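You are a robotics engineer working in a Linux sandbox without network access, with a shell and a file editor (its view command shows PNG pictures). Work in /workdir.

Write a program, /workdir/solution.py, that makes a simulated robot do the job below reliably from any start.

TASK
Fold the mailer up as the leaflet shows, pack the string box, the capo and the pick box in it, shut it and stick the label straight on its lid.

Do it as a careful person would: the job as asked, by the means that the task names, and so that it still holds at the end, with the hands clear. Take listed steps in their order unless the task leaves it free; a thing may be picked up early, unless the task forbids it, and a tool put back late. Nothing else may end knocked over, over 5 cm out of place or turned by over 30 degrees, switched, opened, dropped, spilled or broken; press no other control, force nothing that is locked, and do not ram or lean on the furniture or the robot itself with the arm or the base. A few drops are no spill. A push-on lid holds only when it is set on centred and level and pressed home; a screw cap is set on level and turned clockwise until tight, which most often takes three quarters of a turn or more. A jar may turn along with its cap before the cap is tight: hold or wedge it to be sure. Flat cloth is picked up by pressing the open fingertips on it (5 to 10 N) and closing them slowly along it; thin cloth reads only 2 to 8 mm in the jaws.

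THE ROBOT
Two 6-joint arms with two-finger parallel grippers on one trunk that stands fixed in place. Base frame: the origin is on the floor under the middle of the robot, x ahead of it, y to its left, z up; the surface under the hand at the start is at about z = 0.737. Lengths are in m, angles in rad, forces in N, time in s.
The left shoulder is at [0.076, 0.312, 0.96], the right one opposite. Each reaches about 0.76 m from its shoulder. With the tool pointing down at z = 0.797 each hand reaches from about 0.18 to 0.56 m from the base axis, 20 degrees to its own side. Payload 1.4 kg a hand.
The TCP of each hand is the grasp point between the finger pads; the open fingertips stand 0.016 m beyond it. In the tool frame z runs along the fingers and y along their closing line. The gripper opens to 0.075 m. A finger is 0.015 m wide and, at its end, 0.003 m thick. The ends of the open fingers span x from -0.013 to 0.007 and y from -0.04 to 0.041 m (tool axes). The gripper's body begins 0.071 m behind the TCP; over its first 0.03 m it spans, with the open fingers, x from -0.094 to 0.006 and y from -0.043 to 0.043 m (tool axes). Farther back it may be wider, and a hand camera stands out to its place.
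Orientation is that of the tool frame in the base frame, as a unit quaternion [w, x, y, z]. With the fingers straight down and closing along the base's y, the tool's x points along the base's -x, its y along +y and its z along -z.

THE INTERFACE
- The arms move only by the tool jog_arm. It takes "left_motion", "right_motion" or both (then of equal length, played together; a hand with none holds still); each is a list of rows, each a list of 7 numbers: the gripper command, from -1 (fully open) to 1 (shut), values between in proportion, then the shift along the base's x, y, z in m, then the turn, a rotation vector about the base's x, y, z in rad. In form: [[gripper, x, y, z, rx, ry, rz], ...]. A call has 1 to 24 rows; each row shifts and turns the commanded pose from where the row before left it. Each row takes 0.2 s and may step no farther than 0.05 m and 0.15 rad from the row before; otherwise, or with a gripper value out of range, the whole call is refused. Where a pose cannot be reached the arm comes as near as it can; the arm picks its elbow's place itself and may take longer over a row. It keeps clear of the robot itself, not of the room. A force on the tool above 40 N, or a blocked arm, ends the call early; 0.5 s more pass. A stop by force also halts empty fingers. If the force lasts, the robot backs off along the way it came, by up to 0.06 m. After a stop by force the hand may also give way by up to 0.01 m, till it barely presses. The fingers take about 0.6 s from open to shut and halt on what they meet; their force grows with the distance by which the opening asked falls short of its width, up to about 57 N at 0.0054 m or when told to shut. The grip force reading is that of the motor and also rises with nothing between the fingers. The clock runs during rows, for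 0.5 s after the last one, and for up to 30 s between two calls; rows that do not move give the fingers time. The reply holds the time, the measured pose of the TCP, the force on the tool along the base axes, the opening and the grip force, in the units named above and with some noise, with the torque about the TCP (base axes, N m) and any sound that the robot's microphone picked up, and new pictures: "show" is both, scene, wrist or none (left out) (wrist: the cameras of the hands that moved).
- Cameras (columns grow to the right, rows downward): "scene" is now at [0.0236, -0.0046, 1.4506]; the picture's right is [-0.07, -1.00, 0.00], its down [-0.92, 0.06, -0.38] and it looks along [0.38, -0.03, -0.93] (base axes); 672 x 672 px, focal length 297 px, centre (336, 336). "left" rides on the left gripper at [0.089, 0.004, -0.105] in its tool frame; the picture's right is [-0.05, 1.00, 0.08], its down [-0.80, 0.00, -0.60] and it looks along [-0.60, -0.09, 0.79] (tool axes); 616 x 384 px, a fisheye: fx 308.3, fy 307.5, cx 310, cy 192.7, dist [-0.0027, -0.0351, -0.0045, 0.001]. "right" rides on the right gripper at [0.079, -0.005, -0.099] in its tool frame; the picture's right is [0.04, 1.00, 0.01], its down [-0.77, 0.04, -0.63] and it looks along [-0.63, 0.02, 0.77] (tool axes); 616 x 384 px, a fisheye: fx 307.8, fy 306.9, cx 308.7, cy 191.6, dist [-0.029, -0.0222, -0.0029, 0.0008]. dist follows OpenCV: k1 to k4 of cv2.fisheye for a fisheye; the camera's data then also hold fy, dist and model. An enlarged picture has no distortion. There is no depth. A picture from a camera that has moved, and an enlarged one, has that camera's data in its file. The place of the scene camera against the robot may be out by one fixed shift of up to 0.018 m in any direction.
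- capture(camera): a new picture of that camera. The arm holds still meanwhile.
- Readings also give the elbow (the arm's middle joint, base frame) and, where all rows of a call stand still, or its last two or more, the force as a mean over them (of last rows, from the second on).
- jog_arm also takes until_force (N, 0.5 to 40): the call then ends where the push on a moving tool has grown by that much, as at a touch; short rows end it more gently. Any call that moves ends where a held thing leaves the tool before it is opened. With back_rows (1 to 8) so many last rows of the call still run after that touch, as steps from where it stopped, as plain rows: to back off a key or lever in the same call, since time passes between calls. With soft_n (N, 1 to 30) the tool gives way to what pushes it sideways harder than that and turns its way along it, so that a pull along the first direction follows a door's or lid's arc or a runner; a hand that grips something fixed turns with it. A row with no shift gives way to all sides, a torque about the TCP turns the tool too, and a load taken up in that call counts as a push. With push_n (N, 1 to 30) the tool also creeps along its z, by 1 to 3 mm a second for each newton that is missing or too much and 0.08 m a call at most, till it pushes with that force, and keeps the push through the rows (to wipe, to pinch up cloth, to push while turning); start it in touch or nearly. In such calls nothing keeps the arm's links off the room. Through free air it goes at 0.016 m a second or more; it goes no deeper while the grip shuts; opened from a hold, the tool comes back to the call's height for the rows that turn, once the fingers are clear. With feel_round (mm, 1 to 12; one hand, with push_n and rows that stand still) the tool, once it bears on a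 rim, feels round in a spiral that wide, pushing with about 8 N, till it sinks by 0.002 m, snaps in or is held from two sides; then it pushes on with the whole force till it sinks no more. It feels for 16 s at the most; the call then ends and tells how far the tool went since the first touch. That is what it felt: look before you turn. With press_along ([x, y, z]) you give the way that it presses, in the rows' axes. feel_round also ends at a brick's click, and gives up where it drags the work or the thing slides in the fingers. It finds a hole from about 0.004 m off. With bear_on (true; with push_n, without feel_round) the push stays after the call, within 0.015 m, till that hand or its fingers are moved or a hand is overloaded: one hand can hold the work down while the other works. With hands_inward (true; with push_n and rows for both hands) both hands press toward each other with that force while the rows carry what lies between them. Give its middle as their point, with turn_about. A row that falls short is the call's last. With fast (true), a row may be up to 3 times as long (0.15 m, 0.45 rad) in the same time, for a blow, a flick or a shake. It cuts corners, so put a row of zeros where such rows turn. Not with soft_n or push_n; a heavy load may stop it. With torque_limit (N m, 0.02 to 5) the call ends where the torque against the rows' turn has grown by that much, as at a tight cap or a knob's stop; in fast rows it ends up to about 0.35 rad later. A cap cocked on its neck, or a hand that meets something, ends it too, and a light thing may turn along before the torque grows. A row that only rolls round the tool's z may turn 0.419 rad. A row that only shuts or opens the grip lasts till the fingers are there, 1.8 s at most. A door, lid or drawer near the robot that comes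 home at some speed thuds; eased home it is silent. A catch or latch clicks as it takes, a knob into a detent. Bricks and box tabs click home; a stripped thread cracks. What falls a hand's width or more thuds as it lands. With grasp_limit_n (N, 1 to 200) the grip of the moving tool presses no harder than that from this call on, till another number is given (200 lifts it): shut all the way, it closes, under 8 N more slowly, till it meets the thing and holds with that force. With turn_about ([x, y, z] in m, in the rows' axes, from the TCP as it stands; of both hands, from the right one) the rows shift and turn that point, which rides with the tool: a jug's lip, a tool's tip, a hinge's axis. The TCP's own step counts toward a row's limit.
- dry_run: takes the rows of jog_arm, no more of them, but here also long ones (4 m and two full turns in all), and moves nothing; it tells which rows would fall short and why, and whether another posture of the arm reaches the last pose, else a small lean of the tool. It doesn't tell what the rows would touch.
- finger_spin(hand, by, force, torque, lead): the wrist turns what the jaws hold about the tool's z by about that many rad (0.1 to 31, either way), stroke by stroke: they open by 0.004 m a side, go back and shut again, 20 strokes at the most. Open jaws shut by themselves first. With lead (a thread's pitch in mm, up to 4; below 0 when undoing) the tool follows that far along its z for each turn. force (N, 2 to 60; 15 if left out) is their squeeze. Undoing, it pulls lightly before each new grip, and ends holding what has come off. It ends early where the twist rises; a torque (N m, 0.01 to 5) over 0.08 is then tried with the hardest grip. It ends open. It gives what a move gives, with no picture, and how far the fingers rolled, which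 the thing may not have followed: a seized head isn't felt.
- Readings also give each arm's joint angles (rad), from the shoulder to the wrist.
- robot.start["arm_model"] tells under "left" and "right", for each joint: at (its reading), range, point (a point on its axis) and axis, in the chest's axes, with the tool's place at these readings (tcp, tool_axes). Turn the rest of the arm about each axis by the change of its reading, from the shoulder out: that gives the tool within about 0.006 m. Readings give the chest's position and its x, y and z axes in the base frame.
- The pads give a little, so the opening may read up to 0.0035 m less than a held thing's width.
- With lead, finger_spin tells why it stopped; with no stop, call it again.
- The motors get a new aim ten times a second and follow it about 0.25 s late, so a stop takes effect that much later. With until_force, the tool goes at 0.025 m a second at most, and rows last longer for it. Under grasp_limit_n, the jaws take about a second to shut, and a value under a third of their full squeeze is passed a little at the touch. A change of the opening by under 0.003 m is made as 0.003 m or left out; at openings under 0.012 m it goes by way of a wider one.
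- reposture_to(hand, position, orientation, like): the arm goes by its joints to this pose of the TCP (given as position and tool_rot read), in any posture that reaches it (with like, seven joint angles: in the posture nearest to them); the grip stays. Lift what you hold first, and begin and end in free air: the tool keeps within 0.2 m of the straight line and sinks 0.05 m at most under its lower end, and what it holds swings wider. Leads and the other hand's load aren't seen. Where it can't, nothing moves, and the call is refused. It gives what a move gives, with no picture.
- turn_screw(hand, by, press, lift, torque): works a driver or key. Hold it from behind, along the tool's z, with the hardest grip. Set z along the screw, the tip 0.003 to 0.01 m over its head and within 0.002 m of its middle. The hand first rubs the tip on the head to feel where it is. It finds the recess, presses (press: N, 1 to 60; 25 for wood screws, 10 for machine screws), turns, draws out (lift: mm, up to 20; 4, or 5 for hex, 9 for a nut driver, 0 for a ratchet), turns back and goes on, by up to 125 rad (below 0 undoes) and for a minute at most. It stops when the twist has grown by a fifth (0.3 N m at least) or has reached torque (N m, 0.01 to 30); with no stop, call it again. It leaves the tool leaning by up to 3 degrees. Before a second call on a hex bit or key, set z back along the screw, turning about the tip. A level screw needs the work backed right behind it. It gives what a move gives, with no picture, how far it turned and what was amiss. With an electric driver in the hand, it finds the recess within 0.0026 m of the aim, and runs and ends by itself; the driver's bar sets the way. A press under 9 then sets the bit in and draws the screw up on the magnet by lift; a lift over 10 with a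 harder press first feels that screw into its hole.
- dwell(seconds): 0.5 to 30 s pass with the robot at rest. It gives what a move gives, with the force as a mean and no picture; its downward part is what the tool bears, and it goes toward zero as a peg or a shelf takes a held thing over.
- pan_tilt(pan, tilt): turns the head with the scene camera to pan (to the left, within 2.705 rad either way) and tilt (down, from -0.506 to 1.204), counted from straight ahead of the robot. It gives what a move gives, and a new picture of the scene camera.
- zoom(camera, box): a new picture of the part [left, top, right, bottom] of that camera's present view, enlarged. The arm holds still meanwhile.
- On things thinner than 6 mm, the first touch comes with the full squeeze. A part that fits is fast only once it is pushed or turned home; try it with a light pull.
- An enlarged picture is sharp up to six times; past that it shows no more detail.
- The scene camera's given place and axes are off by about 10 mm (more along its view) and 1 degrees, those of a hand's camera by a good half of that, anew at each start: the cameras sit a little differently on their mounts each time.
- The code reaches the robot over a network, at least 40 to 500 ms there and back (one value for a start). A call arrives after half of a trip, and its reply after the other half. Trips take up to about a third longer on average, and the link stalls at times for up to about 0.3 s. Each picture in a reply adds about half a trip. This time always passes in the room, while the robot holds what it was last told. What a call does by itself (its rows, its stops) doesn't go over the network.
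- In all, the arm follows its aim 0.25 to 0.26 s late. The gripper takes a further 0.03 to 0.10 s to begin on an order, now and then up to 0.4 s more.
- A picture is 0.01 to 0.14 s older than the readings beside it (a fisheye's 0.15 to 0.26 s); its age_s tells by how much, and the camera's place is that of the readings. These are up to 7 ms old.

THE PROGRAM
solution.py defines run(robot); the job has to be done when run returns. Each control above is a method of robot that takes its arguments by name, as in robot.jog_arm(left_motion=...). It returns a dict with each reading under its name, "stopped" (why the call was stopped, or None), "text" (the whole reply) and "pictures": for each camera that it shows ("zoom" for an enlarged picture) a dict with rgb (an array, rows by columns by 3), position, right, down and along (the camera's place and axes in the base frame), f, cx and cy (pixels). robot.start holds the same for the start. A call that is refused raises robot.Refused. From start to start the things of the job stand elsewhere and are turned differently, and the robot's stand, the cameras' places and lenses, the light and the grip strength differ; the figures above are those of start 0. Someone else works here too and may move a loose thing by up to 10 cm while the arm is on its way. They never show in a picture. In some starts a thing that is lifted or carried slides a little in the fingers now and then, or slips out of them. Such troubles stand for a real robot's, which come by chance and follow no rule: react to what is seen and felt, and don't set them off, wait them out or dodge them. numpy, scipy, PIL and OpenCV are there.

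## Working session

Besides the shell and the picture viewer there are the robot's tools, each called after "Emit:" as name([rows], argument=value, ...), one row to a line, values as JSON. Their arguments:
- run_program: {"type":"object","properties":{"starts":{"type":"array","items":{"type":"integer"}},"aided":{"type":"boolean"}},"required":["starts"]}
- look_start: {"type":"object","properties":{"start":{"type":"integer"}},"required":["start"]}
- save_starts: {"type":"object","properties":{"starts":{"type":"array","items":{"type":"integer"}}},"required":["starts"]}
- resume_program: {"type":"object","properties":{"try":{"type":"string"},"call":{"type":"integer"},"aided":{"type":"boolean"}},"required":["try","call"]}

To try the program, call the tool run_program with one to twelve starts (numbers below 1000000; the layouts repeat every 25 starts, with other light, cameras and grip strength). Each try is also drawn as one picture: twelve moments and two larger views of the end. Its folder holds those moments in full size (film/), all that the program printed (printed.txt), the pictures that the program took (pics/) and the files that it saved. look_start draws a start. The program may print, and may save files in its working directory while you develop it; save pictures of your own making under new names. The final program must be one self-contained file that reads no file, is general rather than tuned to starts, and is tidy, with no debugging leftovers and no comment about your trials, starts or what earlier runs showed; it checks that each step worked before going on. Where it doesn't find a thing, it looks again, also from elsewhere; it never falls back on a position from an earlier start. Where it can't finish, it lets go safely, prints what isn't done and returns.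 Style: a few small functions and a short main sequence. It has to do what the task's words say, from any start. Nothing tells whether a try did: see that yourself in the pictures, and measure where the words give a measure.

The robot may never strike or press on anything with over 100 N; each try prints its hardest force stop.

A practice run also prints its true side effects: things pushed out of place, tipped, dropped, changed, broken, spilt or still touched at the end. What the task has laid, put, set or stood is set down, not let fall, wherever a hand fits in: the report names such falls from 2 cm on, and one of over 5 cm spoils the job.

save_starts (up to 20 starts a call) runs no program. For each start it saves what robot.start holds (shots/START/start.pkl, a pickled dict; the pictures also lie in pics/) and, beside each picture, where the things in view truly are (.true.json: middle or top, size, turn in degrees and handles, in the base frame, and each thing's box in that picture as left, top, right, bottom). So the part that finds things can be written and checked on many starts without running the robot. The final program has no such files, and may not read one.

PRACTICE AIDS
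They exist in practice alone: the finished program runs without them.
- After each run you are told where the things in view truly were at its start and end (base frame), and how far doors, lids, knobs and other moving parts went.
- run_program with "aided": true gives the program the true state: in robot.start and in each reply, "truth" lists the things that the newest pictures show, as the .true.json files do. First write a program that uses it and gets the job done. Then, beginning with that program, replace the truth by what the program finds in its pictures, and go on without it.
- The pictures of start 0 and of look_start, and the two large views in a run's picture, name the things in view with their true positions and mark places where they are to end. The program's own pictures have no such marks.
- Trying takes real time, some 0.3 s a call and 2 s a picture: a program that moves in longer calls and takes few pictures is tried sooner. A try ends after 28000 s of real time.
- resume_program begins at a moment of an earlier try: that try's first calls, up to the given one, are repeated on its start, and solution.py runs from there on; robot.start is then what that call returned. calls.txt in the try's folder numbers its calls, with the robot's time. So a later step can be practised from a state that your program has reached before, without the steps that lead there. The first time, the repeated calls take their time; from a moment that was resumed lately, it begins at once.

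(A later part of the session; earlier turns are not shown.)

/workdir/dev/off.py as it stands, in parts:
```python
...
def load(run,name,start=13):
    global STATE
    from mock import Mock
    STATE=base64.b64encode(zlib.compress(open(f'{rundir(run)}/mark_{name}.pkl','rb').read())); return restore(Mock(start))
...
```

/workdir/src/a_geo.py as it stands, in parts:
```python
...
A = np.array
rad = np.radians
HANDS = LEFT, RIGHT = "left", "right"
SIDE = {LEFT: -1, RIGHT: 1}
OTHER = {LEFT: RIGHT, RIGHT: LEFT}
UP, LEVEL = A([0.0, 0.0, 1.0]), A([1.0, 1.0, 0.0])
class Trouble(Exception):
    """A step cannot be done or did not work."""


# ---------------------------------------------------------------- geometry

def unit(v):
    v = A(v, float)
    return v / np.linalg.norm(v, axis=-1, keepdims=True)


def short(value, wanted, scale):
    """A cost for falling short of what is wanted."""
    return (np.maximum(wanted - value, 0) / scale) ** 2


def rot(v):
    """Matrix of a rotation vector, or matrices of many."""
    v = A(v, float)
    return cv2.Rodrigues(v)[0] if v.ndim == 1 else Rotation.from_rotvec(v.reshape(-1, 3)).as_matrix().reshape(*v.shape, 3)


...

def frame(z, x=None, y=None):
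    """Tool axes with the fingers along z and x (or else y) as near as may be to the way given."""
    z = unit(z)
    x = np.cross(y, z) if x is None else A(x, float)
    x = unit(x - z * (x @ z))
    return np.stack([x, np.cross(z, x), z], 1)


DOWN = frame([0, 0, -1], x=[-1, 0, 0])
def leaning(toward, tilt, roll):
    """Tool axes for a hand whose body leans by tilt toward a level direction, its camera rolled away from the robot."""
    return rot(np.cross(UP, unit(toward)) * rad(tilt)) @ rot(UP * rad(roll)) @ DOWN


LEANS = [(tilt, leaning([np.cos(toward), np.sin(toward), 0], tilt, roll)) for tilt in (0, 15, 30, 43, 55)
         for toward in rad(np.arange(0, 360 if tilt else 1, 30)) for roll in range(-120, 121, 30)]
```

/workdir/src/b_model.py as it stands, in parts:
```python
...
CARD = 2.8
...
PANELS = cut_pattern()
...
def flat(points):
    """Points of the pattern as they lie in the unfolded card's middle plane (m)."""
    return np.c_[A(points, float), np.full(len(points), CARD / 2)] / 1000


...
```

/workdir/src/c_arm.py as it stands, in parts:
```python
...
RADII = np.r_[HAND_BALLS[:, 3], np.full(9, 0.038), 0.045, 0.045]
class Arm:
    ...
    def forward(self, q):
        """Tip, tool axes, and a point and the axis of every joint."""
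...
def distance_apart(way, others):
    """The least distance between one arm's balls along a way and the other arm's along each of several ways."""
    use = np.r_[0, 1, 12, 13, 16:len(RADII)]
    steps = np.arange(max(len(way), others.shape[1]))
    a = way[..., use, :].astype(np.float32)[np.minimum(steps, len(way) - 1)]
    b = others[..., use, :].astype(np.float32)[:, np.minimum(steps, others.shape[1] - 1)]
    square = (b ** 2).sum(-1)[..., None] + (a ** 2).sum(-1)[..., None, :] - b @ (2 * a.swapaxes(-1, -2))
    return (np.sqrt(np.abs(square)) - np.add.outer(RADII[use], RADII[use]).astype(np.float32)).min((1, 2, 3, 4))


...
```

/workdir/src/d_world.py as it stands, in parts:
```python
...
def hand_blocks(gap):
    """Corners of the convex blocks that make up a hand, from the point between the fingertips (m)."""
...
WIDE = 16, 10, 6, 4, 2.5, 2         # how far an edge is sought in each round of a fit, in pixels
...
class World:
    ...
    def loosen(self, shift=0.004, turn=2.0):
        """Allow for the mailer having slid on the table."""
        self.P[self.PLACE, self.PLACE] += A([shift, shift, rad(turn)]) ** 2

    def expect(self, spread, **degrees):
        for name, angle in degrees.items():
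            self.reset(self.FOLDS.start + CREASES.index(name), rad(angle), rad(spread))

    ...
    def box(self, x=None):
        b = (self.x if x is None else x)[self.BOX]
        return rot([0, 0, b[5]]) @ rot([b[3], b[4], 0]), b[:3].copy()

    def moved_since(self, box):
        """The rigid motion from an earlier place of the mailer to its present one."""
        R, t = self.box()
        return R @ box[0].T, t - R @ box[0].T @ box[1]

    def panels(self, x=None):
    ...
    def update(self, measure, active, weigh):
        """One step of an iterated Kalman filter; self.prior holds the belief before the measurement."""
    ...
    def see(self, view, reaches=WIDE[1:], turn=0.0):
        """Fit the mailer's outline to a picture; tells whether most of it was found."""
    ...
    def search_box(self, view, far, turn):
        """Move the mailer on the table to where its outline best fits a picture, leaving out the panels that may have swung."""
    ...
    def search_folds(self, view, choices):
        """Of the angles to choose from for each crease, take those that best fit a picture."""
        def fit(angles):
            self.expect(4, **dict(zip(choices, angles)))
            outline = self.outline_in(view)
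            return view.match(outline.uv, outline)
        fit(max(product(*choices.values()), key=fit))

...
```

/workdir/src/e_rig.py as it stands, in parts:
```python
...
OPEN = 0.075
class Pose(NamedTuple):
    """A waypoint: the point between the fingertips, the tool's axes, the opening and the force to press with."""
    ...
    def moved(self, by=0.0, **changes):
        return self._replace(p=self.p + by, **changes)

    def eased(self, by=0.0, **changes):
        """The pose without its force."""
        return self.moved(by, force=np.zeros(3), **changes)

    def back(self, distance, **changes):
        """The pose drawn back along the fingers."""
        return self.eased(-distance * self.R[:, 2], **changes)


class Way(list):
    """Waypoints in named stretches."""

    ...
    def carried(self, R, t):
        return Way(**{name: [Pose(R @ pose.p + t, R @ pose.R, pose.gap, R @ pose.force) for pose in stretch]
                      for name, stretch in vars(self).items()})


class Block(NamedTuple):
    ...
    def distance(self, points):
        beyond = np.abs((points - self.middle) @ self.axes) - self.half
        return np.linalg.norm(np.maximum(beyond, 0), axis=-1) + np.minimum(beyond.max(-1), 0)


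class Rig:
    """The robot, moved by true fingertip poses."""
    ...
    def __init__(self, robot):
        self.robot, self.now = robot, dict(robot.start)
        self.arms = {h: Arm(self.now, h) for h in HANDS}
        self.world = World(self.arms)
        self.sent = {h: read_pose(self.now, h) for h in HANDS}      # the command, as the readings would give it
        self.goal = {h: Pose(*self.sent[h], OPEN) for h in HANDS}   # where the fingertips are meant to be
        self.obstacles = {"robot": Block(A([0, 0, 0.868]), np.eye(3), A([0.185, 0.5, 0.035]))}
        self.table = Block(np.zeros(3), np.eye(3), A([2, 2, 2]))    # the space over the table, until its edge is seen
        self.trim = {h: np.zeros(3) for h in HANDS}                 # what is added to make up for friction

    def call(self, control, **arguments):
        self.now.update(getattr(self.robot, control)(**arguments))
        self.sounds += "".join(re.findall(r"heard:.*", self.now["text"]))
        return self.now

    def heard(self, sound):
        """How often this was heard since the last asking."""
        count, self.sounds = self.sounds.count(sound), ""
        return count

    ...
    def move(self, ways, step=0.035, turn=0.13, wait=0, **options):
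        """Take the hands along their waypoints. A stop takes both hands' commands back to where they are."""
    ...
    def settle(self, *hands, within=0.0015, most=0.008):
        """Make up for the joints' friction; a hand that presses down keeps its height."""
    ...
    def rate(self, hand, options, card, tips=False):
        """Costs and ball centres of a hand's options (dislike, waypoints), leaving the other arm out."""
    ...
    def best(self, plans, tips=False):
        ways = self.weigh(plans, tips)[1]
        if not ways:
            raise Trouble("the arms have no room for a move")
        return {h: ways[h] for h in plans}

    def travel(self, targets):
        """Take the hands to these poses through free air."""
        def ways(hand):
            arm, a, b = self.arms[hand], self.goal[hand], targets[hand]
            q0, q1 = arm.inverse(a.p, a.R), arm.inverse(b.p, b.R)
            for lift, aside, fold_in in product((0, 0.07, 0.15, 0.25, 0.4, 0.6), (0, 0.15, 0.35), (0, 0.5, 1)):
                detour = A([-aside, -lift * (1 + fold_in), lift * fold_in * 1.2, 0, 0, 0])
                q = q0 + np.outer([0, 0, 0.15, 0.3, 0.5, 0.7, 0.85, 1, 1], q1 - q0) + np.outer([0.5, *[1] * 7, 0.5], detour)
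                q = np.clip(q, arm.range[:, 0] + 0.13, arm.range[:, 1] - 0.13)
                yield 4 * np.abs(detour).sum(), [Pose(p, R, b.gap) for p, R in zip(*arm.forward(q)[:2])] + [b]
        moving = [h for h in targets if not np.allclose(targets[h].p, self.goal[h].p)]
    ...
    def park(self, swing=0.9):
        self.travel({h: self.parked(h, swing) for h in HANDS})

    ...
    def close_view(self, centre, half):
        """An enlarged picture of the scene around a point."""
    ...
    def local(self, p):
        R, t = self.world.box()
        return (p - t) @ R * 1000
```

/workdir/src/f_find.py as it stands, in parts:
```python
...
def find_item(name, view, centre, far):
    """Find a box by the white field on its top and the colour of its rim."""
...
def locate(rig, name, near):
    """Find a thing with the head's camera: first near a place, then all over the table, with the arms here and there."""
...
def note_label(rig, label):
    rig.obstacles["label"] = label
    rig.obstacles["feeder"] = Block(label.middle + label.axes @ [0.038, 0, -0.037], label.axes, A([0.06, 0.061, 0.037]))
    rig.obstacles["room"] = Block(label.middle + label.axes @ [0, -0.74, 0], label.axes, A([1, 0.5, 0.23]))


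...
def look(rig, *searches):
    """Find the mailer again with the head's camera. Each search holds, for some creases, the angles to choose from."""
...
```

```bash
cd /workdir && cat dev/dbg.py dev/mock.py dev/off.py; cat dev/x31.py dev/x32.py dev/x33.py
```

```text
# ---- development helpers
import pickle,base64,zlib,time
np.set_printoptions(suppress=True,precision=1,linewidth=170)
_call=Rig.call
def _c(self,control,**k):
    r=_call(self,control,**k); self.n=getattr(self,'n',0)+1
    if control=='jog_arm':
        extra=[l for l in r['text'].split('\n') if l and not l.startswith(('t:','left_','right_','chest','head','truth','left joints','right joints','pictures','stops so far'))]
        if r['stopped'] or extra:
            print('  !',self.n,r['stopped'],[e[:12]+'..'+e[-100:] for e in extra]); self.bad=getattr(self,'bad',0)+('reach' in r['text'])
            if self.bad>3: raise SystemExit
    return r
Rig.call=_c
def mark(rig,name):
    d={k:v for k,v in rig.__dict__.items() if k not in('robot','now','arms','world','head')}
    d['goal']={h:tuple(g) for h,g in rig.goal.items()}
    d['W']={k:v for k,v in rig.world.__dict__.items() if k not in('arms','prior')}
    d['arms']={h:a.__dict__ for h,a in rig.arms.items()}; d['now']={k:v for k,v in rig.now.items() if k not in('pictures','truth')}
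    if hasattr(rig,'head'): d['head']={k:(v if k!='rgb' else v.shape) for k,v in rig.head.__dict__.items() if k!='marks'}
    pickle.dump(d,open(f'mark_{name}.pkl','wb')); print('mark',name,rig.n,'t',rig.now['t'])
def restore(robot):
    if type(robot).__name__=="Mock": robot.resume(pickle.loads(zlib.decompress(base64.b64decode(STATE))))
    d=pickle.loads(zlib.decompress(base64.b64decode(STATE))); rig=Rig.__new__(Rig); rig.robot=robot; rig.arms={}
    for h,a in d.pop('arms').items(): rig.arms[h]=Arm.__new__(Arm); rig.arms[h].__dict__=a
    for a in rig.arms.values(): a.p,a.R,a.points,a.axes=a.forward(a.UPRIGHT); a.at=a.UPRIGHT
    rig.world=World(rig.arms); rig.world.__dict__.update(d.pop('W')); w=rig.world; rig.swing={'left':1.1,'right':.1}
    if len(w.x)<70: w.x=np.insert(w.x,[48]*12,0); w.P=np.insert(np.insert(w.P,[48]*12,0,0),[48]*12,0,1)
    if 'head' in d: rig.head=View.__new__(View); rig.head.__dict__=d.pop('head'); rig.head.rgb=np.zeros(rig.head.rgb,np.uint8)
    rig.__dict__.update(d); rig.now.update(robot.start)
    rig.goal={h:Pose(*g) if len(g)>2 else Pose(*g,OPEN) for h,g in rig.goal.items()}; return rig
def things(rig):
    t=rig.now.get('truth',[]); t=t['things'] if isinstance(t,dict) else t
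    return {x['name']:x for x in t}
SHORT={'front wall':'front','back wall':'back','lid':'lid','tuck flap':'tuck'}
for s_,k_ in(('right','R'),('left','L')):
    for a_,b_ in(('front ear','fear'),('back ear','bear'),('outer wall','outer'),('wall top','top'),('inner wall','inner'),('lid wing','wing')): SHORT[s_+' '+a_]=b_+k_
def angles(rig):
    if type(rig.robot).__name__=='Mock': return {}
    return {SHORT[n[7:]]:t['now'] for n,t in things(rig).items() if n.startswith('mailer') and 'now' in t}
LAST={}
def tell(rig,tag=''):
    T=things(rig); m=T.get('mailer'); s=''
    if m: 
        b=np.r_[A(m['centre'])*1000,m['yaw'],m['tilt']]
        if np.abs(b-LAST.get('box',0)).max()>1.5: LAST['box']=b; s='box '+str(b.round().astype(int))
    a={k:v for k,v in sorted(angles(rig).items()) if abs(v-LAST.get(k,0))>1.5}; LAST.update(a)
    print(' ',rig.n,tag,s,' '.join(f'{k}={v:.0f}' for k,v in a.items()))
def show(rig,h,tag=''):
    R=rig.world.box()[0]
    print(rig.n,tag,h[0],'at',rig.local(rig.pose(h)[0]),'lag',rig.lag(h)@R*1000,'F',A(rig.now[h+'_wrist_force'])@R,'gap %.1f'%(rig.now[h+'_finger_gap']*1000))
def peek(rig,u,v,w=20,half=.13,tag=''):
    V=rig.close_view(rig.at(u,v,w),half); tell(rig,tag); return V
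def overlay(rig,view,name):
    im=view.rgb.copy(); uv,good=view.marks
    for q,g in zip(uv,good): cv2.circle(im,(int(round(q[0])),int(round(q[1]))),1,(0,255,0) if g else (255,0,0),-1)
    cv2.imwrite(f'ov_{rig.n:03d}_{name}.png',im[...,::-1])
def T(rig,du,dv,tilt,x=None,y=None):
    """tool leaning toward (du,dv) by tilt"""
    d=rig.way(du,dv); z=-d*np.sin(rad(tilt))-UP*np.cos(rad(tilt))
    return frame(z,x=None if x is None else rig.way(*x),y=None if y is None else rig.way(*y))
LOG=[]
def logq(rig,h):
    q=rig.joints(h); arm=rig.arms[h]; p,R,pts,ax=arm.forward(q); pr,Rr=read_pose(rig.now,h); ps,Rs=rig.sent[h]
    qc,_=arm.inverse(p+ps-pr,Rs@Rr.T@R,q,0); F=A(rig.now[h+'_wrist_force']); Tq=A(rig.now[h+'_wrist_torque']); tcp=A(rig.now[h+'_position'])
    tau=np.cross(ax,tcp-pts)@F+ax@Tq; LOG.append(np.r_[qc-q,tau]); pickle.dump(LOG,open('logq.pkl','wb'))
def true_obstacles(rig):
    T=things(rig)
    for n in('string box','capo','pick box'):
        if n in T: t=T[n]; rig.obstacles[n]=(A(t['centre']),rot(UP*rad(t['yaw'])),A(t['size'])/2)
    if 'label' in T:
        t=T['label']; R=rot(UP*rad(t['yaw'])); rig.obstacles['feeder']=(A(t['centre'])+R@[0,.026,-.036],R,A([.06,.071,.04]))
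_best=Rig.best
def describe(rig,P):
    R=rig.world.box()[0].T@P.R; b=-R[:,2]
    return f"{rig.local(P.p).round().astype(int)} tilt {np.degrees(np.arccos(b[2])):.0f}@{np.degrees(np.arctan2(b[1],b[0])):.0f} cam@{np.degrees(np.arctan2(R[1,0],R[0,0])):.0f}"
def _b(self,options,*a,**k):
    t=time.process_time(); w=_best(self,options,*a,**k); c,room,ch=self.verdict
    if not k.get('tips') or c>8: print('  plan cost %.1f room %.0f'%(c,room*1000),'%.1fs'%(time.process_time()-t),'travel' if k.get('tips') else ' | '.join(f'{h[0]} d{options[h][ch[h]][0]:.1f} '+describe(self,w[h][0]) for h in w))
    return w
Rig.best=_b
def relook(rig,h,way):
    w=rig.world; box=w.box(); v=rig.view(h); w.expect(2,**{k:a for k,a in angles(rig).items() if abs(a-w.angle(k))>.7}); w.loosen(); s=w.see(v); overlay(rig,v,h[0]); print('  relook %.2f'%s,(w.box()[1]-box[1])*1000); return rig.follow(way,box)
def st(rig,h,ps,step=.008,tag='',**k):
    rig.move({h:ps},step=step,**k); rig.view(h); R=rig.world.box()[0]
    print(tag,rig.local(rig.pose(h)[0]).round().astype(int),'F',(A(rig.now[h+'_wrist_force'])@R).round().astype(int),'lag',(rig.lag(h)@R*1000).round().astype(int),'g%.1f'%(rig.now[h+'_finger_gap']*1000),end=''); tell(rig)
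def look(rig,tag='',half=.27,**deg):
    w=rig.world; w.expect(2,**deg)
    if type(rig.robot).__name__=='Mock': return
    v=rig.close_view(rig.at(0,40,30),half); w.expect(2,**{k:a for k,a in angles(rig).items() if abs(a-w.angle(k))>.7}); w.search_box(v,.024,8); s=w.see(v); overlay(rig,v,'s'); tell(rig,tag); print('      seen %.2f'%s,w.x[w.BOX][:3]*1000,np.degrees(w.x[w.BOX][5]).round(1))
def tr(rig,h,ps,step=.012,tag='',pic=True,**k):
    for p in ps:
        rig.track(h,[p],step=step,**k); R=rig.world.box()[0]
        if pic: rig.view(h)
        else: rig.close_view(rig.at(0,20,30),.2)
        print(tag,rig.local(rig.pose(h)[0]).round().astype(int),'e',((p.p-rig.pose(h)[0])@R*1000).round().astype(int),'F',A(rig.now[h+'_wrist_force'])@R,'lag',(rig.lag(h)@R*1000).round().astype(int),'g%.1f'%(rig.now[h+'_finger_gap']*1000),end=''); tell(rig)
def moment(rig,h,hinge):
    F=A(rig.now[h+'_wrist_force']); Tq=A(rig.now[h+'_wrist_torque']); tcp=A(rig.now[h+'_position'])
    return -(Tq+np.cross(tcp-hinge.point,F))@hinge.axis
def why(rig,h,options,card=None,n=4):
    card=rig.world.card() if card is None else card
    cost,room,balls=rig.rate(h,options,card,False); arm=rig.arms[h]
    sl=[arm.slack(arm.inverse(A([p.p for p in o[1]]),A([p.R for p in o[1]]))).min() for o in options]
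    for i in np.lexsort((-A(sl),cost))[:n]:
        way=options[i][1]; q=arm.inverse(A([p.p for p in way]),A([p.R for p in way])); S=np.minimum(q-arm.range[:,0],arm.range[:,1]-q); c=balls[i,:,0]
        def at(M): k=np.unravel_index(M.argmin(),M.shape); return '%.0f@%d/%d'%(M.min()*1000,*k)
        s='table '+at((c[...,2]-RADII-rig.at(0,0)[2])+(np.arange(len(RADII))<2))
        for name,(middle,axes,half) in rig.obstacles.items():
            b=np.abs((c-middle)@axes)-half; D=np.linalg.norm(np.maximum(b,0),axis=2)+np.minimum(b.max(2),0)-RADII
            if D.min()<.02: s+=f' {name} '+at(D)
        print('  why',h[0],i,'cost %.1f d%.1f'%(cost[i],options[i][0]),'slack',at(S),s,'card',at(cKDTree(card).query(c)[0]-RADII+(np.arange(len(RADII))<2)),'|',describe(rig,way[len(way)//2]),'>',describe(rig,way[-1]))
_b1=Rig.best
def _b2(self,options,cards=None,**k):
    try: w=_b1(self,options,cards,**k)
    except Trouble:
        for h in options: why(self,h,options[h],(cards or {}).get(h))
        raise
    if self.verdict[0]>10:
        for h in options: why(self,h,[options[h][self.verdict[2][h]]],(cards or {}).get(h))
    return w
Rig.best=_b2

WATCH=[None]
def _watch(rig,h,drift):
    if not WATCH[0]: return
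    R=rig.world.box()[0]
    if WATCH[0]=='hand': rig.view(h)
    else: rig.close_view(rig.at(0,20,30),.2)
    print(rig.local(rig.pose(h)[0]).round().astype(int),'e',((rig.goal[h].p-rig.pose(h)[0])@R*1000).round().astype(int),'F',(A(rig.now[h+'_wrist_force'])@R).round().astype(int),'trim',(rig.trim[h]@R*1000).round().astype(int),'d',(drift@R*1000).round().astype(int)[:2],end=''); tell(rig)
Rig.watch=_watch
def handle(rig,wall):
    L,R=HANDS; f=FORE[wall]; ear=wall[0]+'earL'
    way=set_to(rig,L,list(ear_handle_options(rig,L,wall)),[(abs(u-10)/30+(50-v)/20,u,f*v) for u in(-10,20,50,80) for v in(30,48)],12,[ear,wall,'outerL'],**{wall:54})
    way=relook(rig,L,way); prise(rig,L,way[:10]); rig.trim[L]*=0
    rig.move({L:[way[9].moved(rig.way(-1,0,1)*.015,force=np.zeros(3)),way[10]]},step=.015)
    st(rig,L,way[11:14],.01,'pinch',wait=3); st(rig,L,way[14:16],.008,'lift',turn=.08,wait=8)
    rig.move({L:[way[15].moved(gap=.04)]},wait=1); rig.move({L:way[16:18]},step=.025); rig.move({L:way[18:]+[way[-1].moved(force=-2*UP)]},step=.012,wait=5); let_up(rig,L,R)
    look(rig,**{wall:18,ear:9}); mark(rig,wall)
def ears(rig,h):
    w=rig.world; s=SIDE[h]
    for wall in('front','back'):
        ear=wall[0]+'ear'+END[h]; opts=list(ear_fold_options(rig,h,wall,170))
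        if wall=='front' and not rig.goal[OTHER[h]].force.any(): way=set_to(rig,h,opts,[(abs(u-40)/30,-s*u,0) for u in(40,60,80)],16,[ear])
        else: way=rig.best({h:opts},{h:w.card([ear])})[h]; rig.travel({h:way[0]})
        rig.move({h:way[1:-1]},step=.015,wait=10); st(rig,h,way[-1:],.02); look(rig,**{ear:90})
def MOCK(rig): return type(rig.robot).__name__=='Mock'
def side(rig,h):
    w=rig.world; flap=[n+END[h] for n in('outer','top','inner')]
    way=rig.best({h:list(side_lift_options(rig,h))},{h:w.card(flap)})[h]
    rig.travel({h:way[0]}); way=relook(rig,h,way)
    prise(rig,h,way[:12])
    rig.call('dwell',seconds=1.5); rig.trim[h]*=0
    st(rig,h,way[12:16],.02,'off'); st(rig,h,way[16:23],.012,'top',wait=15); st(rig,h,way[23:30],.02,'over'); st(rig,h,way[30:31],.012,'pinch',wait=3); assert MOCK(rig) or rig.gap(h)>.001; mark(rig,'pinched'); sp(rig,h,way[31:34],.01,'lift',wait=12)
    sp(rig,h,way[34:],.012,'open'); assert MOCK(rig) or angles(rig).get(flap[0],20)>15; look(rig,**{flap[0]:28,flap[1]:66}); mark(rig,'lifted')
    way=rig.best({h:list(side_roll_options(rig,h))},{h:w.card(flap+[e+END[h] for e in('fear','bear')])})[h]
    st(rig,h,way[:3],.02,'under'); rig.track(h,way[3:7]); rig.trim[h]*=0
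    st(rig,h,way[7:-4],.008,'roll',wait=2); mark(rig,'roll')
    try: press_home(rig,h,*way[-4:-2])
    except Trouble as e: print(e)
    st(rig,h,way[-2:-1],wait=3,grasp_limit_n=200); st(rig,h,way[-1:],.02); look(rig,**{flap[0]:90,flap[1]:84,flap[2]:96}); mark(rig,'rolled')
def sp(rig,h,ps,step=.008,tag='',**k):
    rig.push(h,ps,step=step,**k); rig.view(h); R=rig.world.box()[0]
    print(tag,rig.local(rig.pose(h)[0]),'F',(A(rig.now[h+'_wrist_force'])@R).round().astype(int),'lag',(rig.lag(h)@R*1000).round().astype(int),'g%.1f'%(rig.now[h+'_finger_gap']*1000),end=''); tell(rig)

_pose,_gap,_heard=Rig.pose,Rig.gap,Rig.heard
Rig.pose=lambda s,h: (s.goal[h].p.copy(),s.goal[h].R) if MOCK(s) else _pose(s,h)
Rig.gap=lambda s,h: max(s.goal[h].gap,.0022) if MOCK(s) else _gap(s,h)
Rig.heard=lambda s,n: 1 if MOCK(s) else _heard(s,n)

def wing(rig,b,peak=152):
    w=rig.world; a=OTHER[b]; name='wing'+END[b]
    ways=rig.best({b:list(wing_options(rig,b,peak)),a:list(backstop_options(rig,a))},{b:w.card([name,'tuck','lid']),a:w.card(['back'])})
    rig.travel({h:ways[h][0] for h in ways}); way=ways[b]
    rig.move({a:ways[a][1:2]}); rig.settle(a,within=.0015); press_down(rig,{a:ways[a][2]})
    rig.move({b:way[1:3]},step=.02,wait=3,grasp_limit_n=200); assert rig.gap(b)>.001
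    st(rig,b,way[3:-3],.015,'twist',wait=15); peek(rig,0,30,80,.22); rig.move({b:way[-3:]},step=.02)
    look(rig,**{name:.58*peak}); mark(rig,name); return ways[a]
def tuck(rig,b):
    w=rig.world; way=rig.best({b:list(tuck_options(rig,b))},{b:w.card(['tuck','lid','wingL','wingR'])})[b]
    rig.travel({b:way[0]}); st(rig,b,way[1:3],.02,'pinch',wait=3); st(rig,b,way[3:-3],.015,'twist',wait=15); peek(rig,0,30,80,.22); rig.move({b:way[-3:]},step=.02)
    look(rig,tuck=55,lid=0); mark(rig,'tuck')
def shut(rig,b):
    w=rig.world; way=rig.best({b:list(shut_options(rig,b))},{b:w.card(['lid','tuck','wingL','wingR'])})[b]
    rig.travel({b:way[0]}); rig.move({b:way[1:2]}); rig.settle(b,within=.0015); WATCH[0]='hand'
    WATCH[0]=None; print(rig.track(b,way[2:7],.016)); WATCH[0]='hand'; HOOK(rig); print(rig.track(b,way[7:10],.012)); rig.trim[b]*=.5; print(rig.track(b,way[10:13],.012)); WATCH[0]=None
    rig.call('dwell',seconds=3)
    rig.trim[b]*=0; st(rig,b,way[-1:],.02); look(rig,lid=90,tuck=90); mark(rig,'shut')
def HOOK(rig): pass
"""kinematic stand-in for the robot: catches crashes and out-of-reach rows"""
import sys,pickle,json,runpy,os,numpy as np
sys.path.insert(0,'/workdir/dev')
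from base import *
class Refused(Exception): pass
class Mock:
    Refused=Refused
    def __init__(s,n):
        s.start=pickle.load(open(f'/workdir/shots/{n}/start.pkl','rb'))
        T={}
        for c in['scene','left','right']:
            for t in json.load(open(f'/workdir/shots/{n}/pics/000_{c}.true.json'))['things']: T[t['name']]=t
        s.start['truth']=list(T.values()); s.r=dict(s.start); s.k={h:Kin(s.start,h) for h in('left','right')}; s.n=0; s.t=0
        s.c={h:(A(s.r[h+'_position']),quat(s.r[h+'_tool_rot'])) for h in s.k}
    def resume(s,d):
        s.r.update(d['now']); s.start=dict(s.r); s.c={h:(p-R@A([-.002,0,.016]),R) for h,(p,R) in d['sent'].items()}
    def reply(s,text=''):
        s.n+=1; r=dict(s.r); r['text']=text; r['stopped']=None; r['t']=s.t; r['pictures']=dict(s.start['pictures'],zoom=s.start['pictures']['scene']); return r
    def jog_arm(s,left_motion=None,right_motion=None,**k):
        text=[]
        for h,rows in(('left',left_motion),('right',right_motion)):
            if rows is None: continue
            assert 1<=len(rows)<=24
            p,R=s.c[h]; q=A(s.r[h+'_joint angles'])[J]; bad=None
            for i,row in enumerate(rows):
                row=A(row); assert abs(row[0])<=1 and np.linalg.norm(row[1:4])<=.05 and np.linalg.norm(row[4:])<=.15,row
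                p=p+row[1:4]; R=rotv(row[4:])@R; q,e=s.k[h].ik(p,R,q,.02)
                if e>1e-3:
                    bad=bad or f'{h} hand out of reach row {i} q {np.round(q,2)} e {e:.3f}'; p,R=s.k[h].fk(q)[:2]
            if bad: text.append(bad)
            s.c[h]=(p,R); qq=np.zeros(7); qq[J]=q; s.r[h+'_joint angles']=list(qq); s.r[h+'_position']=list(p); x=Rot.from_matrix(R).as_quat(); s.r[h+'_tool_rot']=[x[3],*x[:3]]
            s.r[h+'_finger_gap']=.075*(1-rows[-1][0])/2
        s.t+=.2*len(left_motion or right_motion)+.5
        return s.reply('\n'.join(text))
    def __getattr__(s,n): return lambda **k:s.reply()
if __name__=='__main__':
    os.makedirs('/tmp/mock',exist_ok=True); os.chdir('/tmp/mock')
    sys.tracebacklimit=3; import traceback; sys.excepthook=lambda t,v,b:print("ERROR",repr(v),[(f.name,f.lineno) for f in traceback.extract_tb(b)][1:])
    m=Mock(int(sys.argv[1])); runpy.run_path('/workdir/solution.py')['run'](m); print('mock calls',m.n,'t',m.t)
"""offline: load src + dbg, restore a mark, load a picture as a View"""
import sys,glob,json,pickle,zlib,base64,os
sys.path.insert(0,'/workdir'); sys.path.insert(0,'/workdir/dev')
from PIL import Image
from m import rundir
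exec(compile(''.join(open(f).read()+'\n' for f in sorted(glob.glob('/workdir/src/*.py')))+open('/workdir/dev/dbg.py').read(),'all','exec'))
def load(run,name,start=13):
    global STATE
    from mock import Mock
    STATE=base64.b64encode(zlib.compress(open(f'{rundir(run)}/mark_{name}.pkl','rb').read())); return restore(Mock(start))
def picture(rig,run,pic):
    f=glob.glob(f'{rundir(run)}/pics/{pic}*.png')[0]; d=json.load(open(f[:-3]+'json')); d['rgb']=A(Image.open(f).convert('RGB'))
    n=f[:-4].split('_')[-1]; return View(d,'scene' if n=='zoom' else n,rig.now,rig.arms)
def dataset(n):
    global STATE
    from mock import Mock
    STATE=base64.b64encode(zlib.compress(open(f'/workdir/data/cal_{n}.pkl','rb').read())); rig=restore(Mock(n%25)); D,T=pickle.load(open(f'/workdir/data/{n}.pkl','rb'))
    V={k:rig.world.aim(View(list(r['pictures'].values())[0],'left' if 'left' in r['pictures'] else 'scene',r,rig.arms)) for k,r in D.items()}
    return rig,V,T
DATA=[1,4,5,11,16,17,19,21,22,24]
def lab(rig,tag,c=None,half=.1):
    rig.close_view(rig.goal['right'].p+A([.03,0,0]) if c is None else c,half); t=things(rig).get('label'); rig.view('right'); t=things(rig).get('label',t)
    print(tag,'g%.1f'%(rig.gap('right')*1000),t and (t['centre'],t['yaw'],t['tilt'],t['size'],t['foot_top_z']),rig.pose('right')[0]*1000)
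def run(robot):
    rig=restore(robot); w=rig.world; L,R=HANDS
    c=A([.568,-.2785,.825]); Rl=rot(UP*rad(-74.8))
    H=Hinge.__new__(Hinge); H.point=c+Rl@[0,-.025,0]; H.flat=-Rl[:,1]; H.axis=np.cross(H.flat,UP)
    T=H.tool(35,0,-1); P=Pose(H.at(5,35),T,.036)
    rig.obstacles.pop('feeder')
    rig.travel({R:P.moved(-.05*T[:,2])}); rig.move({R:[P.moved(.003*T[:,2])]},step=.012); rig.settle(R); lab(rig,'at'); mark(rig,'atlabel')
    rig.move({R:[P.moved(gap=.02),P.moved(gap=0.)]},wait=4,grasp_limit_n=200); lab(rig,'shut')
    for k in range(1,5):
        rig.move({R:[P.moved(UP*.02*k,gap=0.)]},step=.006); lab(rig,'up')
    mark(rig,'peeled')
    rig.travel({R:Pose(rig.at(19,-28,130),tilted(rig,(0,-1),50,(1,0,0))),L:Pose(rig.at(-110,0,110),tilted(rig,(-1,0),55,(0,0,1)),OPEN)}); lab(rig,'over'); rig.view(L); mark(rig,'over')
def lab(rig,tag,h='left'):
    rig.view(h); t=things(rig).get('label')
    print(tag,'g%.1f'%(rig.gap('right')*1000),t and (t['centre'],t['yaw'],t['tilt'],t['foot_top_z']),rig.local(rig.pose('right')[0]),end=''); tell(rig)
def run(robot):
    rig=restore(robot); w=rig.world; L,R=HANDS
    T=rig.goal[R].R; p=rig.at(17,25,57); lab(rig,'laid',R)
    way=rig.best({L:[((tilt/35)**2,[Pose(p+.02*UP,R_),Pose(p,R_,0.,-6*UP)]) for tilt,R_ in LEANS]})[L]
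    rig.travel({L:way[0]}); press_down(rig,{L:way[1]}); lab(rig,'pin',R); mark(rig,'pinned')
    g=rig.goal[R]; n=T[:,1]*np.sign(T[2,1])
    rig.move({R:[g.moved(n*.006,gap=.012)]},wait=3); lab(rig,'open',R)
    rig.move({R:[rig.goal[R].moved(rig.way(0,-1)*.012)]},step=.004); lab(rig,'out',R)
    rig.move({R:[rig.goal[R].moved(rig.way(0,-1)*.012)]},step=.004); lab(rig,'out',R)
    rig.move({R:[rig.goal[R].moved(rig.way(0,-1)*.02)]},step=.006); lab(rig,'out',R); mark(rig,'free')
    let_up(rig,L,R); lab(rig,'up',R); rig.travel(PARK); peek(rig,0,0,57,.13); print(things(rig).get('label'))
def sig(rig):
    w=rig.world; out=[]
    for h in HANDS:
        s=SIDE[h]; S=[]
        for p,R in((rig.at(0,0)+[0,-s*.15,0],leaning([0,-s,0],30,0)),(rig.at(0,0)+[.1,-s*.1,.1],leaning([0,-s,0],70,0)),(rig.at(0,0),DOWN)):
            q=rig.arms[h].inverse(p,R)
            def f(x): Rb,t=w.box(x); return (rig.arms[h].forward(q+x[w.OFFSET[h]])[0]-t)@Rb
            J=A([(f(w.x+1e-5*e)-f(w.x))/1e-5 for e in np.eye(len(w.x))]).T; S.append(np.sqrt(np.trace(J@w.P@J.T))*1000)
        out.append(A(S))
    return out
def run(robot):
    rig=Rig(robot); w=rig.world
    if MOCK(rig): World.see=lambda *a,**k:.9; World.see_fingertips=lambda s,v:True; World.search_turn=lambda s,v:None
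    find_blank(rig); T=things(rig)
    D={}
    def shots(tag):
        for k,(y,half) in enumerate(((.0,.6),(.4,.36),(-.3,.33))):
            v=rig.close_view(A([.5,y,TABLE]),half); T.update(things(rig)); D[tag,k]=dict(rig.now)
    shots('before'); rig.now['truth']=list(T.values()); true_obstacles(rig)
    for h in HANDS: calibrate(rig,h)
    rig.park(); v=rig.close_view(rig.at(0,60),.29); print('%.2f'%w.see(v),*sig(rig),'err',(rig.at(0,0,1.4)-T['mailer']['centre'])*1000,'t',rig.now['t'])
    for n,half in(('capo',.19),('label',.11)):
        rig.close_view(A(T[n]['centre']),half); T.update(things(rig)); D[n]=dict(rig.now)
    mark(rig,'cal'); true_obstacles(rig)
    for n in SLOT:
        try:
            thing=rig.obstacles.pop(n); ops=[(d,way[:2]) for d,way in pack_options(rig,thing,0)]
            way=rig.best({'left':ops})['left']; rig.obstacles[n]=thing; rig.travel({'left':way[0]}); rig.view('left'); D['hand',n]=dict(rig.now)
        except Trouble as e: print(n,e)
    pickle.dump((D,T),open('data.pkl','wb'))
```

```bash
cd /workdir && python3 - <<'E'
import json
for n in (13,4):
    T={}
    for c in['scene','left','right']:
        for t in json.load(open(f'/workdir/shots/{n}/pics/000_{c}.true.json'))['things']: T[t['name']]=t
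    for k,t in T.items():
        if not k.startswith('mailer '): print(n,k,{a:b for a,b in t.items() if a in('centre','yaw','size','top')})
print([k for k in T if k.startswith('mailer ')][:3],T['mailer lid'])
E
ls runs | tail -15; ls data
```

```text
13 mailer {'centre': [0.399, 0.083, 0.751], 'size': [0.196, 0.123, 0.003], 'yaw': -89.0}
13 string box {'centre': [0.335, 0.376, 0.764], 'size': [0.087, 0.043, 0.019], 'yaw': -79.0}
13 capo {'centre': [0.419, 0.398, 0.765], 'size': [0.071, 0.04, 0.022], 'yaw': -76.0}
13 pick box {'centre': [0.491, 0.401, 0.765], 'size': [0.059, 0.04, 0.022], 'yaw': -145.0}
13 label {'centre': [0.572, -0.274, 0.825], 'size': [0.06, 0.09, 0.0], 'yaw': -74.0}
13 spares tray {'centre': [0.419, 0.398, 0.755], 'size': [0.16, 0.285, 0.011], 'yaw': -76.0}
4 mailer {'centre': [0.393, -0.197, 0.746], 'size': [0.196, 0.123, 0.003], 'yaw': -73.0}
4 string box {'centre': [0.425, 0.146, 0.759], 'size': [0.079, 0.039, 0.019], 'yaw': -107.0}
4 capo {'centre': [0.508, 0.126, 0.76], 'size': [0.075, 0.043, 0.021], 'yaw': -103.0}
4 pick box {'centre': [0.589, 0.133, 0.76], 'size': [0.054, 0.038, 0.021], 'yaw': -28.0}
4 label {'centre': [0.329, -0.477, 0.82], 'size': [0.06, 0.09, 0.0], 'yaw': -108.0}
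4 clock reset key {'centre': [0.234, 0.614, 0.788]}
4 label feeder {'centre': [0.365, -0.489, 0.782], 'size': [0.12, 0.118, 0.075], 'yaw': -108.0}
4 black player clock key {'centre': [0.287, 0.629, 0.79]}
4 white player clock key {'centre': [0.182, 0.6, 0.79]}
091_start13
092_start13
093_start13
094_start13
095_start13
096_start1
096_start11
096_start16
096_start17
096_start19
096_start21
096_start22
096_start24
096_start4
096_start5
1.pkl
11.pkl
16.pkl
17.pkl
19.pkl
21.pkl
22.pkl
24.pkl
4.pkl
5.pkl
cal_1.pkl
cal_11.pkl
cal_16.pkl
cal_17.pkl
cal_19.pkl
cal_21.pkl
cal_22.pkl
cal_24.pkl
cal_4.pkl
cal_5.pkl
calpics.pkl
calposes.pklTraceback (most recent call last):
  File "<stdin>", line 8, in <module>
KeyError: 'mailer lid'
```

```bash
cd /workdir && cp -r src /tmp/src_bak2 && python3 - <<'E'
import re
def sub(f,a,b):
    s=open(f).read(); assert s.count(a)==1,(f,a,s.count(a)); open(f,'w').write(s.replace(a,b))
sub('src/d_world.py','''    def moved_since(self, box):
        """The rigid motion from an earlier place of the mailer to its present one."""
        R, t = self.box()
        return R @ box[0].T, t - R @ box[0].T @ box[1]
''','''    def place(self):
        return self.x[self.PLACE]
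''')
sub('src/a_geo.py','''def frame(z,''','''def motion(a, b):
    """The rigid motion (R, t) from one place (x, y, yaw) on the table to another."""
    R = rot(UP * (b - a))
    return R, (b - R @ a) * LEVEL


def frame(z,''')
sub('src/e_rig.py','''        self.trim = {h: np.zeros(3) for h in HANDS}                 # what is added to make up for friction
''','''        self.trim = {h: np.zeros(3) for h in HANDS}                 # what is added to make up for friction
        self.exits = {}                                             # the ways by which hands let go of what they hold
        self.doubts = []                                            # places where a thing was not seen past the arms
''')
sub('src/e_rig.py','''                yield 4 * np.abs(detour).sum(), [Pose(p, R, b.gap) for p, R in zip(*arm.forward(q)[:2])] + [b]''',
'''                yield 4 * np.abs(detour).sum(), [*map(Pose, *arm.forward(q)[:2], [a.gap] * 2 + [b.gap] * 7), b]''')
sub('src/e_rig.py','''    def back(self, distance, **changes):
        """The pose drawn back along the fingers."""
        return self.eased(-distance * self.R[:, 2], **changes)
''','''    def back(self, distance, **changes):
        """The pose drawn back along the fingers."""
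        return self.eased(-distance * self.R[:, 2], **changes)

    def carried(self, R, t):
        return Pose(R @ self.p + t, R @ self.R, self.gap, R @ self.force)
''')
sub('src/e_rig.py','''        return Way(**{name: [Pose(R @ pose.p + t, R @ pose.R, pose.gap, R @ pose.force) for pose in stretch]
                      for name, stretch in vars(self).items()})''','''        return Way(**{name: [pose.carried(R, t) for pose in stretch] for name, stretch in vars(self).items()})''')
sub('src/c_arm.py','''    """The least distance between one arm's balls along a way and the other arm's along each of several ways."""
    use = np.r_[0, 1, 12, 13, 16:len(RADII)]
    steps = np.arange(max(len(way), others.shape[1]))
    a = way[..., use, :].astype(np.float32)[np.minimum(steps, len(way) - 1)]
    b = others[..., use, :].astype(np.float32)[:, np.minimum(steps, others.shape[1] - 1)]
''','''    """The least distance between one arm's balls along a way and the other arm's along each of several ways.
    Ways of equal length are gone together, otherwise the shorter one first."""
    use, m, n = np.r_[0, 1, 12, 13, 16:len(RADII)], len(way), others.shape[1]
    steps = np.arange(m if m == n else m + n - 1)
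    a = way[..., use, :].astype(np.float32)[np.clip(steps - (n - 1) * (n < m), 0, m - 1)]
    b = others[..., use, :].astype(np.float32)[:, np.clip(steps - (m - 1) * (m < n), 0, n - 1)]
''')
E
git status 2>/dev/null | head -1; rm src/f_fold.py src/g_walls.py src/h_sides.py src/i_pack.py src/j_lid.py
cat > src/g_hold.py <<'E'
# ---------------------------------------------------------------- holding and moving the mailer

END = {LEFT: "L", RIGHT: "R"}
PLACES = A(list(product(np.arange(0.33, 0.52, 0.02), np.arange(-0.26, 0.27, 0.02), rad(np.arange(-114, -57, 8)))))
# Places (x, y, yaw) where the arms best reach the work.
FOR_WALLS, FOR_SIDES, FOR_LID = A([0.455, -0.02, -1.34]), A([0.435, 0, -1.54]), A([0.4, 0, -1.57])


class Hinge(NamedTuple):
    """Places and tool axes about a point of a crease (mm, degrees; at 0 its panel lies along flat)."""
    point: np.ndarray
    axis: np.ndarray
    flat: np.ndarray

    def along(self, angle):
        return rot(self.axis * rad(angle)) @ self.flat

    def at(self, radius, angle, ahead=0.0):
        return self.point + (self.along(angle) * radius + self.along(angle + 90) * ahead) / 1000

    def next(self, radius, angle):
        """The crease at the far edge of this one's panel."""
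        return self._replace(point=self.at(radius, angle))

    def tool(self, angle, lean, camera):
        """The hand stands out at this angle, closes across the crease, leans along it and has its camera that way."""
        return frame(-self.along(angle) - self.axis * np.tan(rad(lean)), x=self.axis * camera)

    def pushing(self, length, angle, R, gap, overlap=0, force=0.0):
        """The pose in which one finger's pad, reaching that far over the panel's far edge, holds it at this angle."""
        z, y = R[:, 2], R[:, 1] * np.sign(np.cross(R[:, 1], R[:, 2]) @ self.axis)
        inward = z / np.linalg.norm(np.cross(z, self.axis)) if z @ self.along(angle + 90) < 0 else -self.along(angle)
        return Pose(self.at(length, angle, -CARD / 2) + inward * overlap / 1000 + y * gap / 2, R, gap, force * self.along(angle + 90))

    def turned(self, pose, angle):
        R = rot(self.axis * rad(angle))
        return pose.carried(R, self.point - R @ self.point)


def crease(rig, name, place):
    """A panel's crease as it lies now, at this u or v of the pattern."""
    parent, (u, v), (a, b), _ = PANELS[name]
    R, t = rig.world.panels()[parent]
    return Hinge(t + R @ A([place if a else u, v if a else place, CARD / 2]) / 1000, R @ [a, b, 0], R @ [-b, a, 0])


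def tilted(rig, toward, tilt, camera):
    """Tool axes for a hand that leans by tilt toward a way (u, v), with its camera toward a way (u, v)."""
    return frame(-rig.way(*toward) * np.sin(rad(tilt)) - UP * np.cos(rad(tilt)), x=rig.way(*camera))


def pressing(p, R, force):
    """Touch first and only then bear down, so that nothing slides."""
    return [Pose(p + 0.018 * UP, R), Pose(p - 0.003 * UP, R), Pose(p, R, 0.0, -force * UP)]


def pin_options(rig, spots, force, height=CARD):
    """Ways for a hand to hold the mailer down at one of these spots (dislike, u, v)."""
    return [(dislike + (tilt / 35) ** 2, Way(hold=pressing(p, R, force)))
            for dislike, u, v in spots for p in [rig.at(u, v, height)] for tilt, R in LEANS]


def wall_grip_options(rig, hand, force):
    """Ways to grip a finished side wall and press it down, with a twist that keeps the mailer's far end on the table too."""
    s, options = SIDE[hand], []
    for place, lean, camera in product((-24, -10), (12, 20, 26), (s, -s)):
        outer = crease(rig, "outer" + END[hand], place)
        grip = Pose(outer.at(18, 90, 3.3), outer.tool(90, s * lean, camera))
        borne = Pose(grip.p, rot(rig.way(0, -s) * force * 0.005) @ grip.R, 0.0, -force * UP)
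        options.append((abs(lean - 20) / 8 + (place + 24) / 20 + (camera != s), Way(hold=[grip.back(0.06, gap=0.04), grip.moved(gap=0.04), grip, borne])))
    return options


def take_hold(rig, ways):
    """Follow ways whose last two poses are the touch and the press."""
    rig.exits.update({h: way[-2::-1] for h, way in ways.items()})
    rig.move({h: way[:-2] for h, way in ways.items()}, step=0.02, grasp_limit_n=200)
    rig.settle(*ways, within=0.002)
    rig.move({h: way[-2:-1] for h, way in ways.items()}, step=0.008, wait=2)
    rig.move({h: way[-1:] for h, way in ways.items()}, step=0.01)


def let_go(rig):
    exits, rig.exits = rig.exits, {}
    if exits:
        rig.move({h: way[:1] for h, way in exits.items()}, step=0.015)
        rig.trim.update({h: np.zeros(3) for h in exits})
        rig.move(exits, step=0.015)
    rig.park()


def crowding(rig, places):
    """For each of these places, the cost of the mailer coming near other things or the robot, or its floor near the table's edge."""
    now = rig.world.place()
    middles = places * LEVEL + rig.at(0, 0) * UP
    edges = (rig.world.edges()[0][::3] - rig.at(0, 0)) @ rot(UP * (now - places)) + middles[:, None]
    room = np.minimum(rig.room(edges), edges[..., 0] - 0.12).min(1)
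    return short(room, 0.025, 0.008) + short(-rig.table.distance(middles), 0.09, 0.02)


def next_stop(rig, goal):
    """A place on the way to a goal that takes only a small turn."""
    now = rig.world.place()
    turn = (goal[2] - now[2] + np.pi) % (2 * np.pi) - np.pi
    hops = np.ceil(abs(turn) / 0.5)
    if hops < 2:
        return A([*goal[:2], now[2] + turn])
    stops = now + A([(x, y, turn / hops) for x, y in product(np.arange(-0.09, 0.1, 0.01), repeat=2)])
    cost = sum(crowding(rig, places) for places in (stops, (stops + now) / 2, stops + UP * turn / hops / 4))
    return stops[(cost + np.linalg.norm((stops - goal) * LEVEL, axis=1) / 0.03).argmin()]


def slide_plans(rig, motions):
    """Plans for both hands to press on level panels and take the mailer along."""
    panels, plans = rig.world.panels(), {h: ([], rig.world.card()) for h in HANDS}
    spots = [("lid", 65, 140), ("lid", 65, 210)] if rig.world.angle("lid") > 80 else [
        ("floor", 55, 0), ("outer", 125, 0), ("front", 70, -88), ("back", 70, 88), ("lid", 0, 150)]
    for hand, (name, u, v), (s, end) in product(HANDS, spots, ((-1, "L"), (1, "R"))):
        R, t = panels.get(name + end) or panels[name]
        spot = t + R @ flat([(s * u, v)])[0] + UP * CARD / 2000
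        track = [turn @ spot + shift for turn, shift in motions]
        dislike = 3 + SIDE[hand] * (motions[2][0] @ (spot - rig.at(0, 0)))[1] / 0.04
        if abs(R[2, 2]) > 0.99 and dislike < 3:
            drag = 2.5 * unit(track[-1] - track[0] + 1e-9) - 5 * UP
            plans[hand][0].extend((dislike + (tilt / 25) ** 2, Way(hold=pressing(spot, R, 5), draw=[Pose(p, R, 0.0, drag) for p in track[1:]]))
                                  for tilt, R in LEANS[::2])
    return {h: (options, card if rig.world.angle("front") > 10 else [-UP]) for h, (options, card) in plans.items()}


def move_mailer(rig, goal):
    """Take the mailer over the table, by a finished side wall if it is open and has one."""
    world = rig.world
    now = world.place()
    motions = [motion(now, place) for place in np.linspace(now, goal, 5)]
    if world.angle("outerL") > 80 > world.angle("lid"):
        ways = rig.best({LEFT: ([(dislike, Way(hold=way, draw=[way[-1].carried(*m) for m in motions[1:]]))
                                 for dislike, way in wall_grip_options(rig, LEFT, 0.5)], [-UP])})
    else:
        ways = rig.best(slide_plans(rig, motions))
    rig.travel({h: way[0] for h, way in ways.items()})
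    check_mailer(rig)
    take_hold(rig, {h: way.hold for h, way in ways.items()})
    rig.exits = {}
    rig.move({h: way.draw for h, way in ways.items()}, step=0.012, turn=0.08)
    rig.settle(*ways, within=0.004, most=0.025)
    rig.exits = {h: [pose.carried(*motions[-1]) for pose in way.hold[-2::-1]] for h, way in ways.items()}
    world.x[world.PLACE] = goal
    let_go(rig)
    look(rig)


def make_room(rig, plans, wish):
    """The hands' ways for a step, after moving the mailer if they reach it much better elsewhere."""
    world, planned = rig.world, rig.world.place()

    def weigh(place, least=np.inf):
        R, t = motion(planned, place)
        return rig.weigh({h: ([(dislike, way.carried(R, t)) for dislike, way in options], card @ R.T + t)
                          for h, (options, card) in plans.items()}, least=least)
    for bother in (6, 20, 60):
        (least, ways), goal = weigh(world.place()), None
        if least < bother:
            return ways
        dislikes = place_dislikes(rig, wish) + bother
        order = dislikes.copy()
        for _ in range(40):
            k = order.argmin()
            if order[k] >= least:
                break
            cost = dislikes[k] + weigh(PLACES[k], least - dislikes[k])[0]
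            least, goal = (cost, PLACES[k]) if cost < least else (least, goal)
            order += 6 * np.exp(-(((PLACES - PLACES[k]) / [0.03, 0.045, 0.2]) ** 2).sum(1))
            order[k] = np.inf
        if goal is None:
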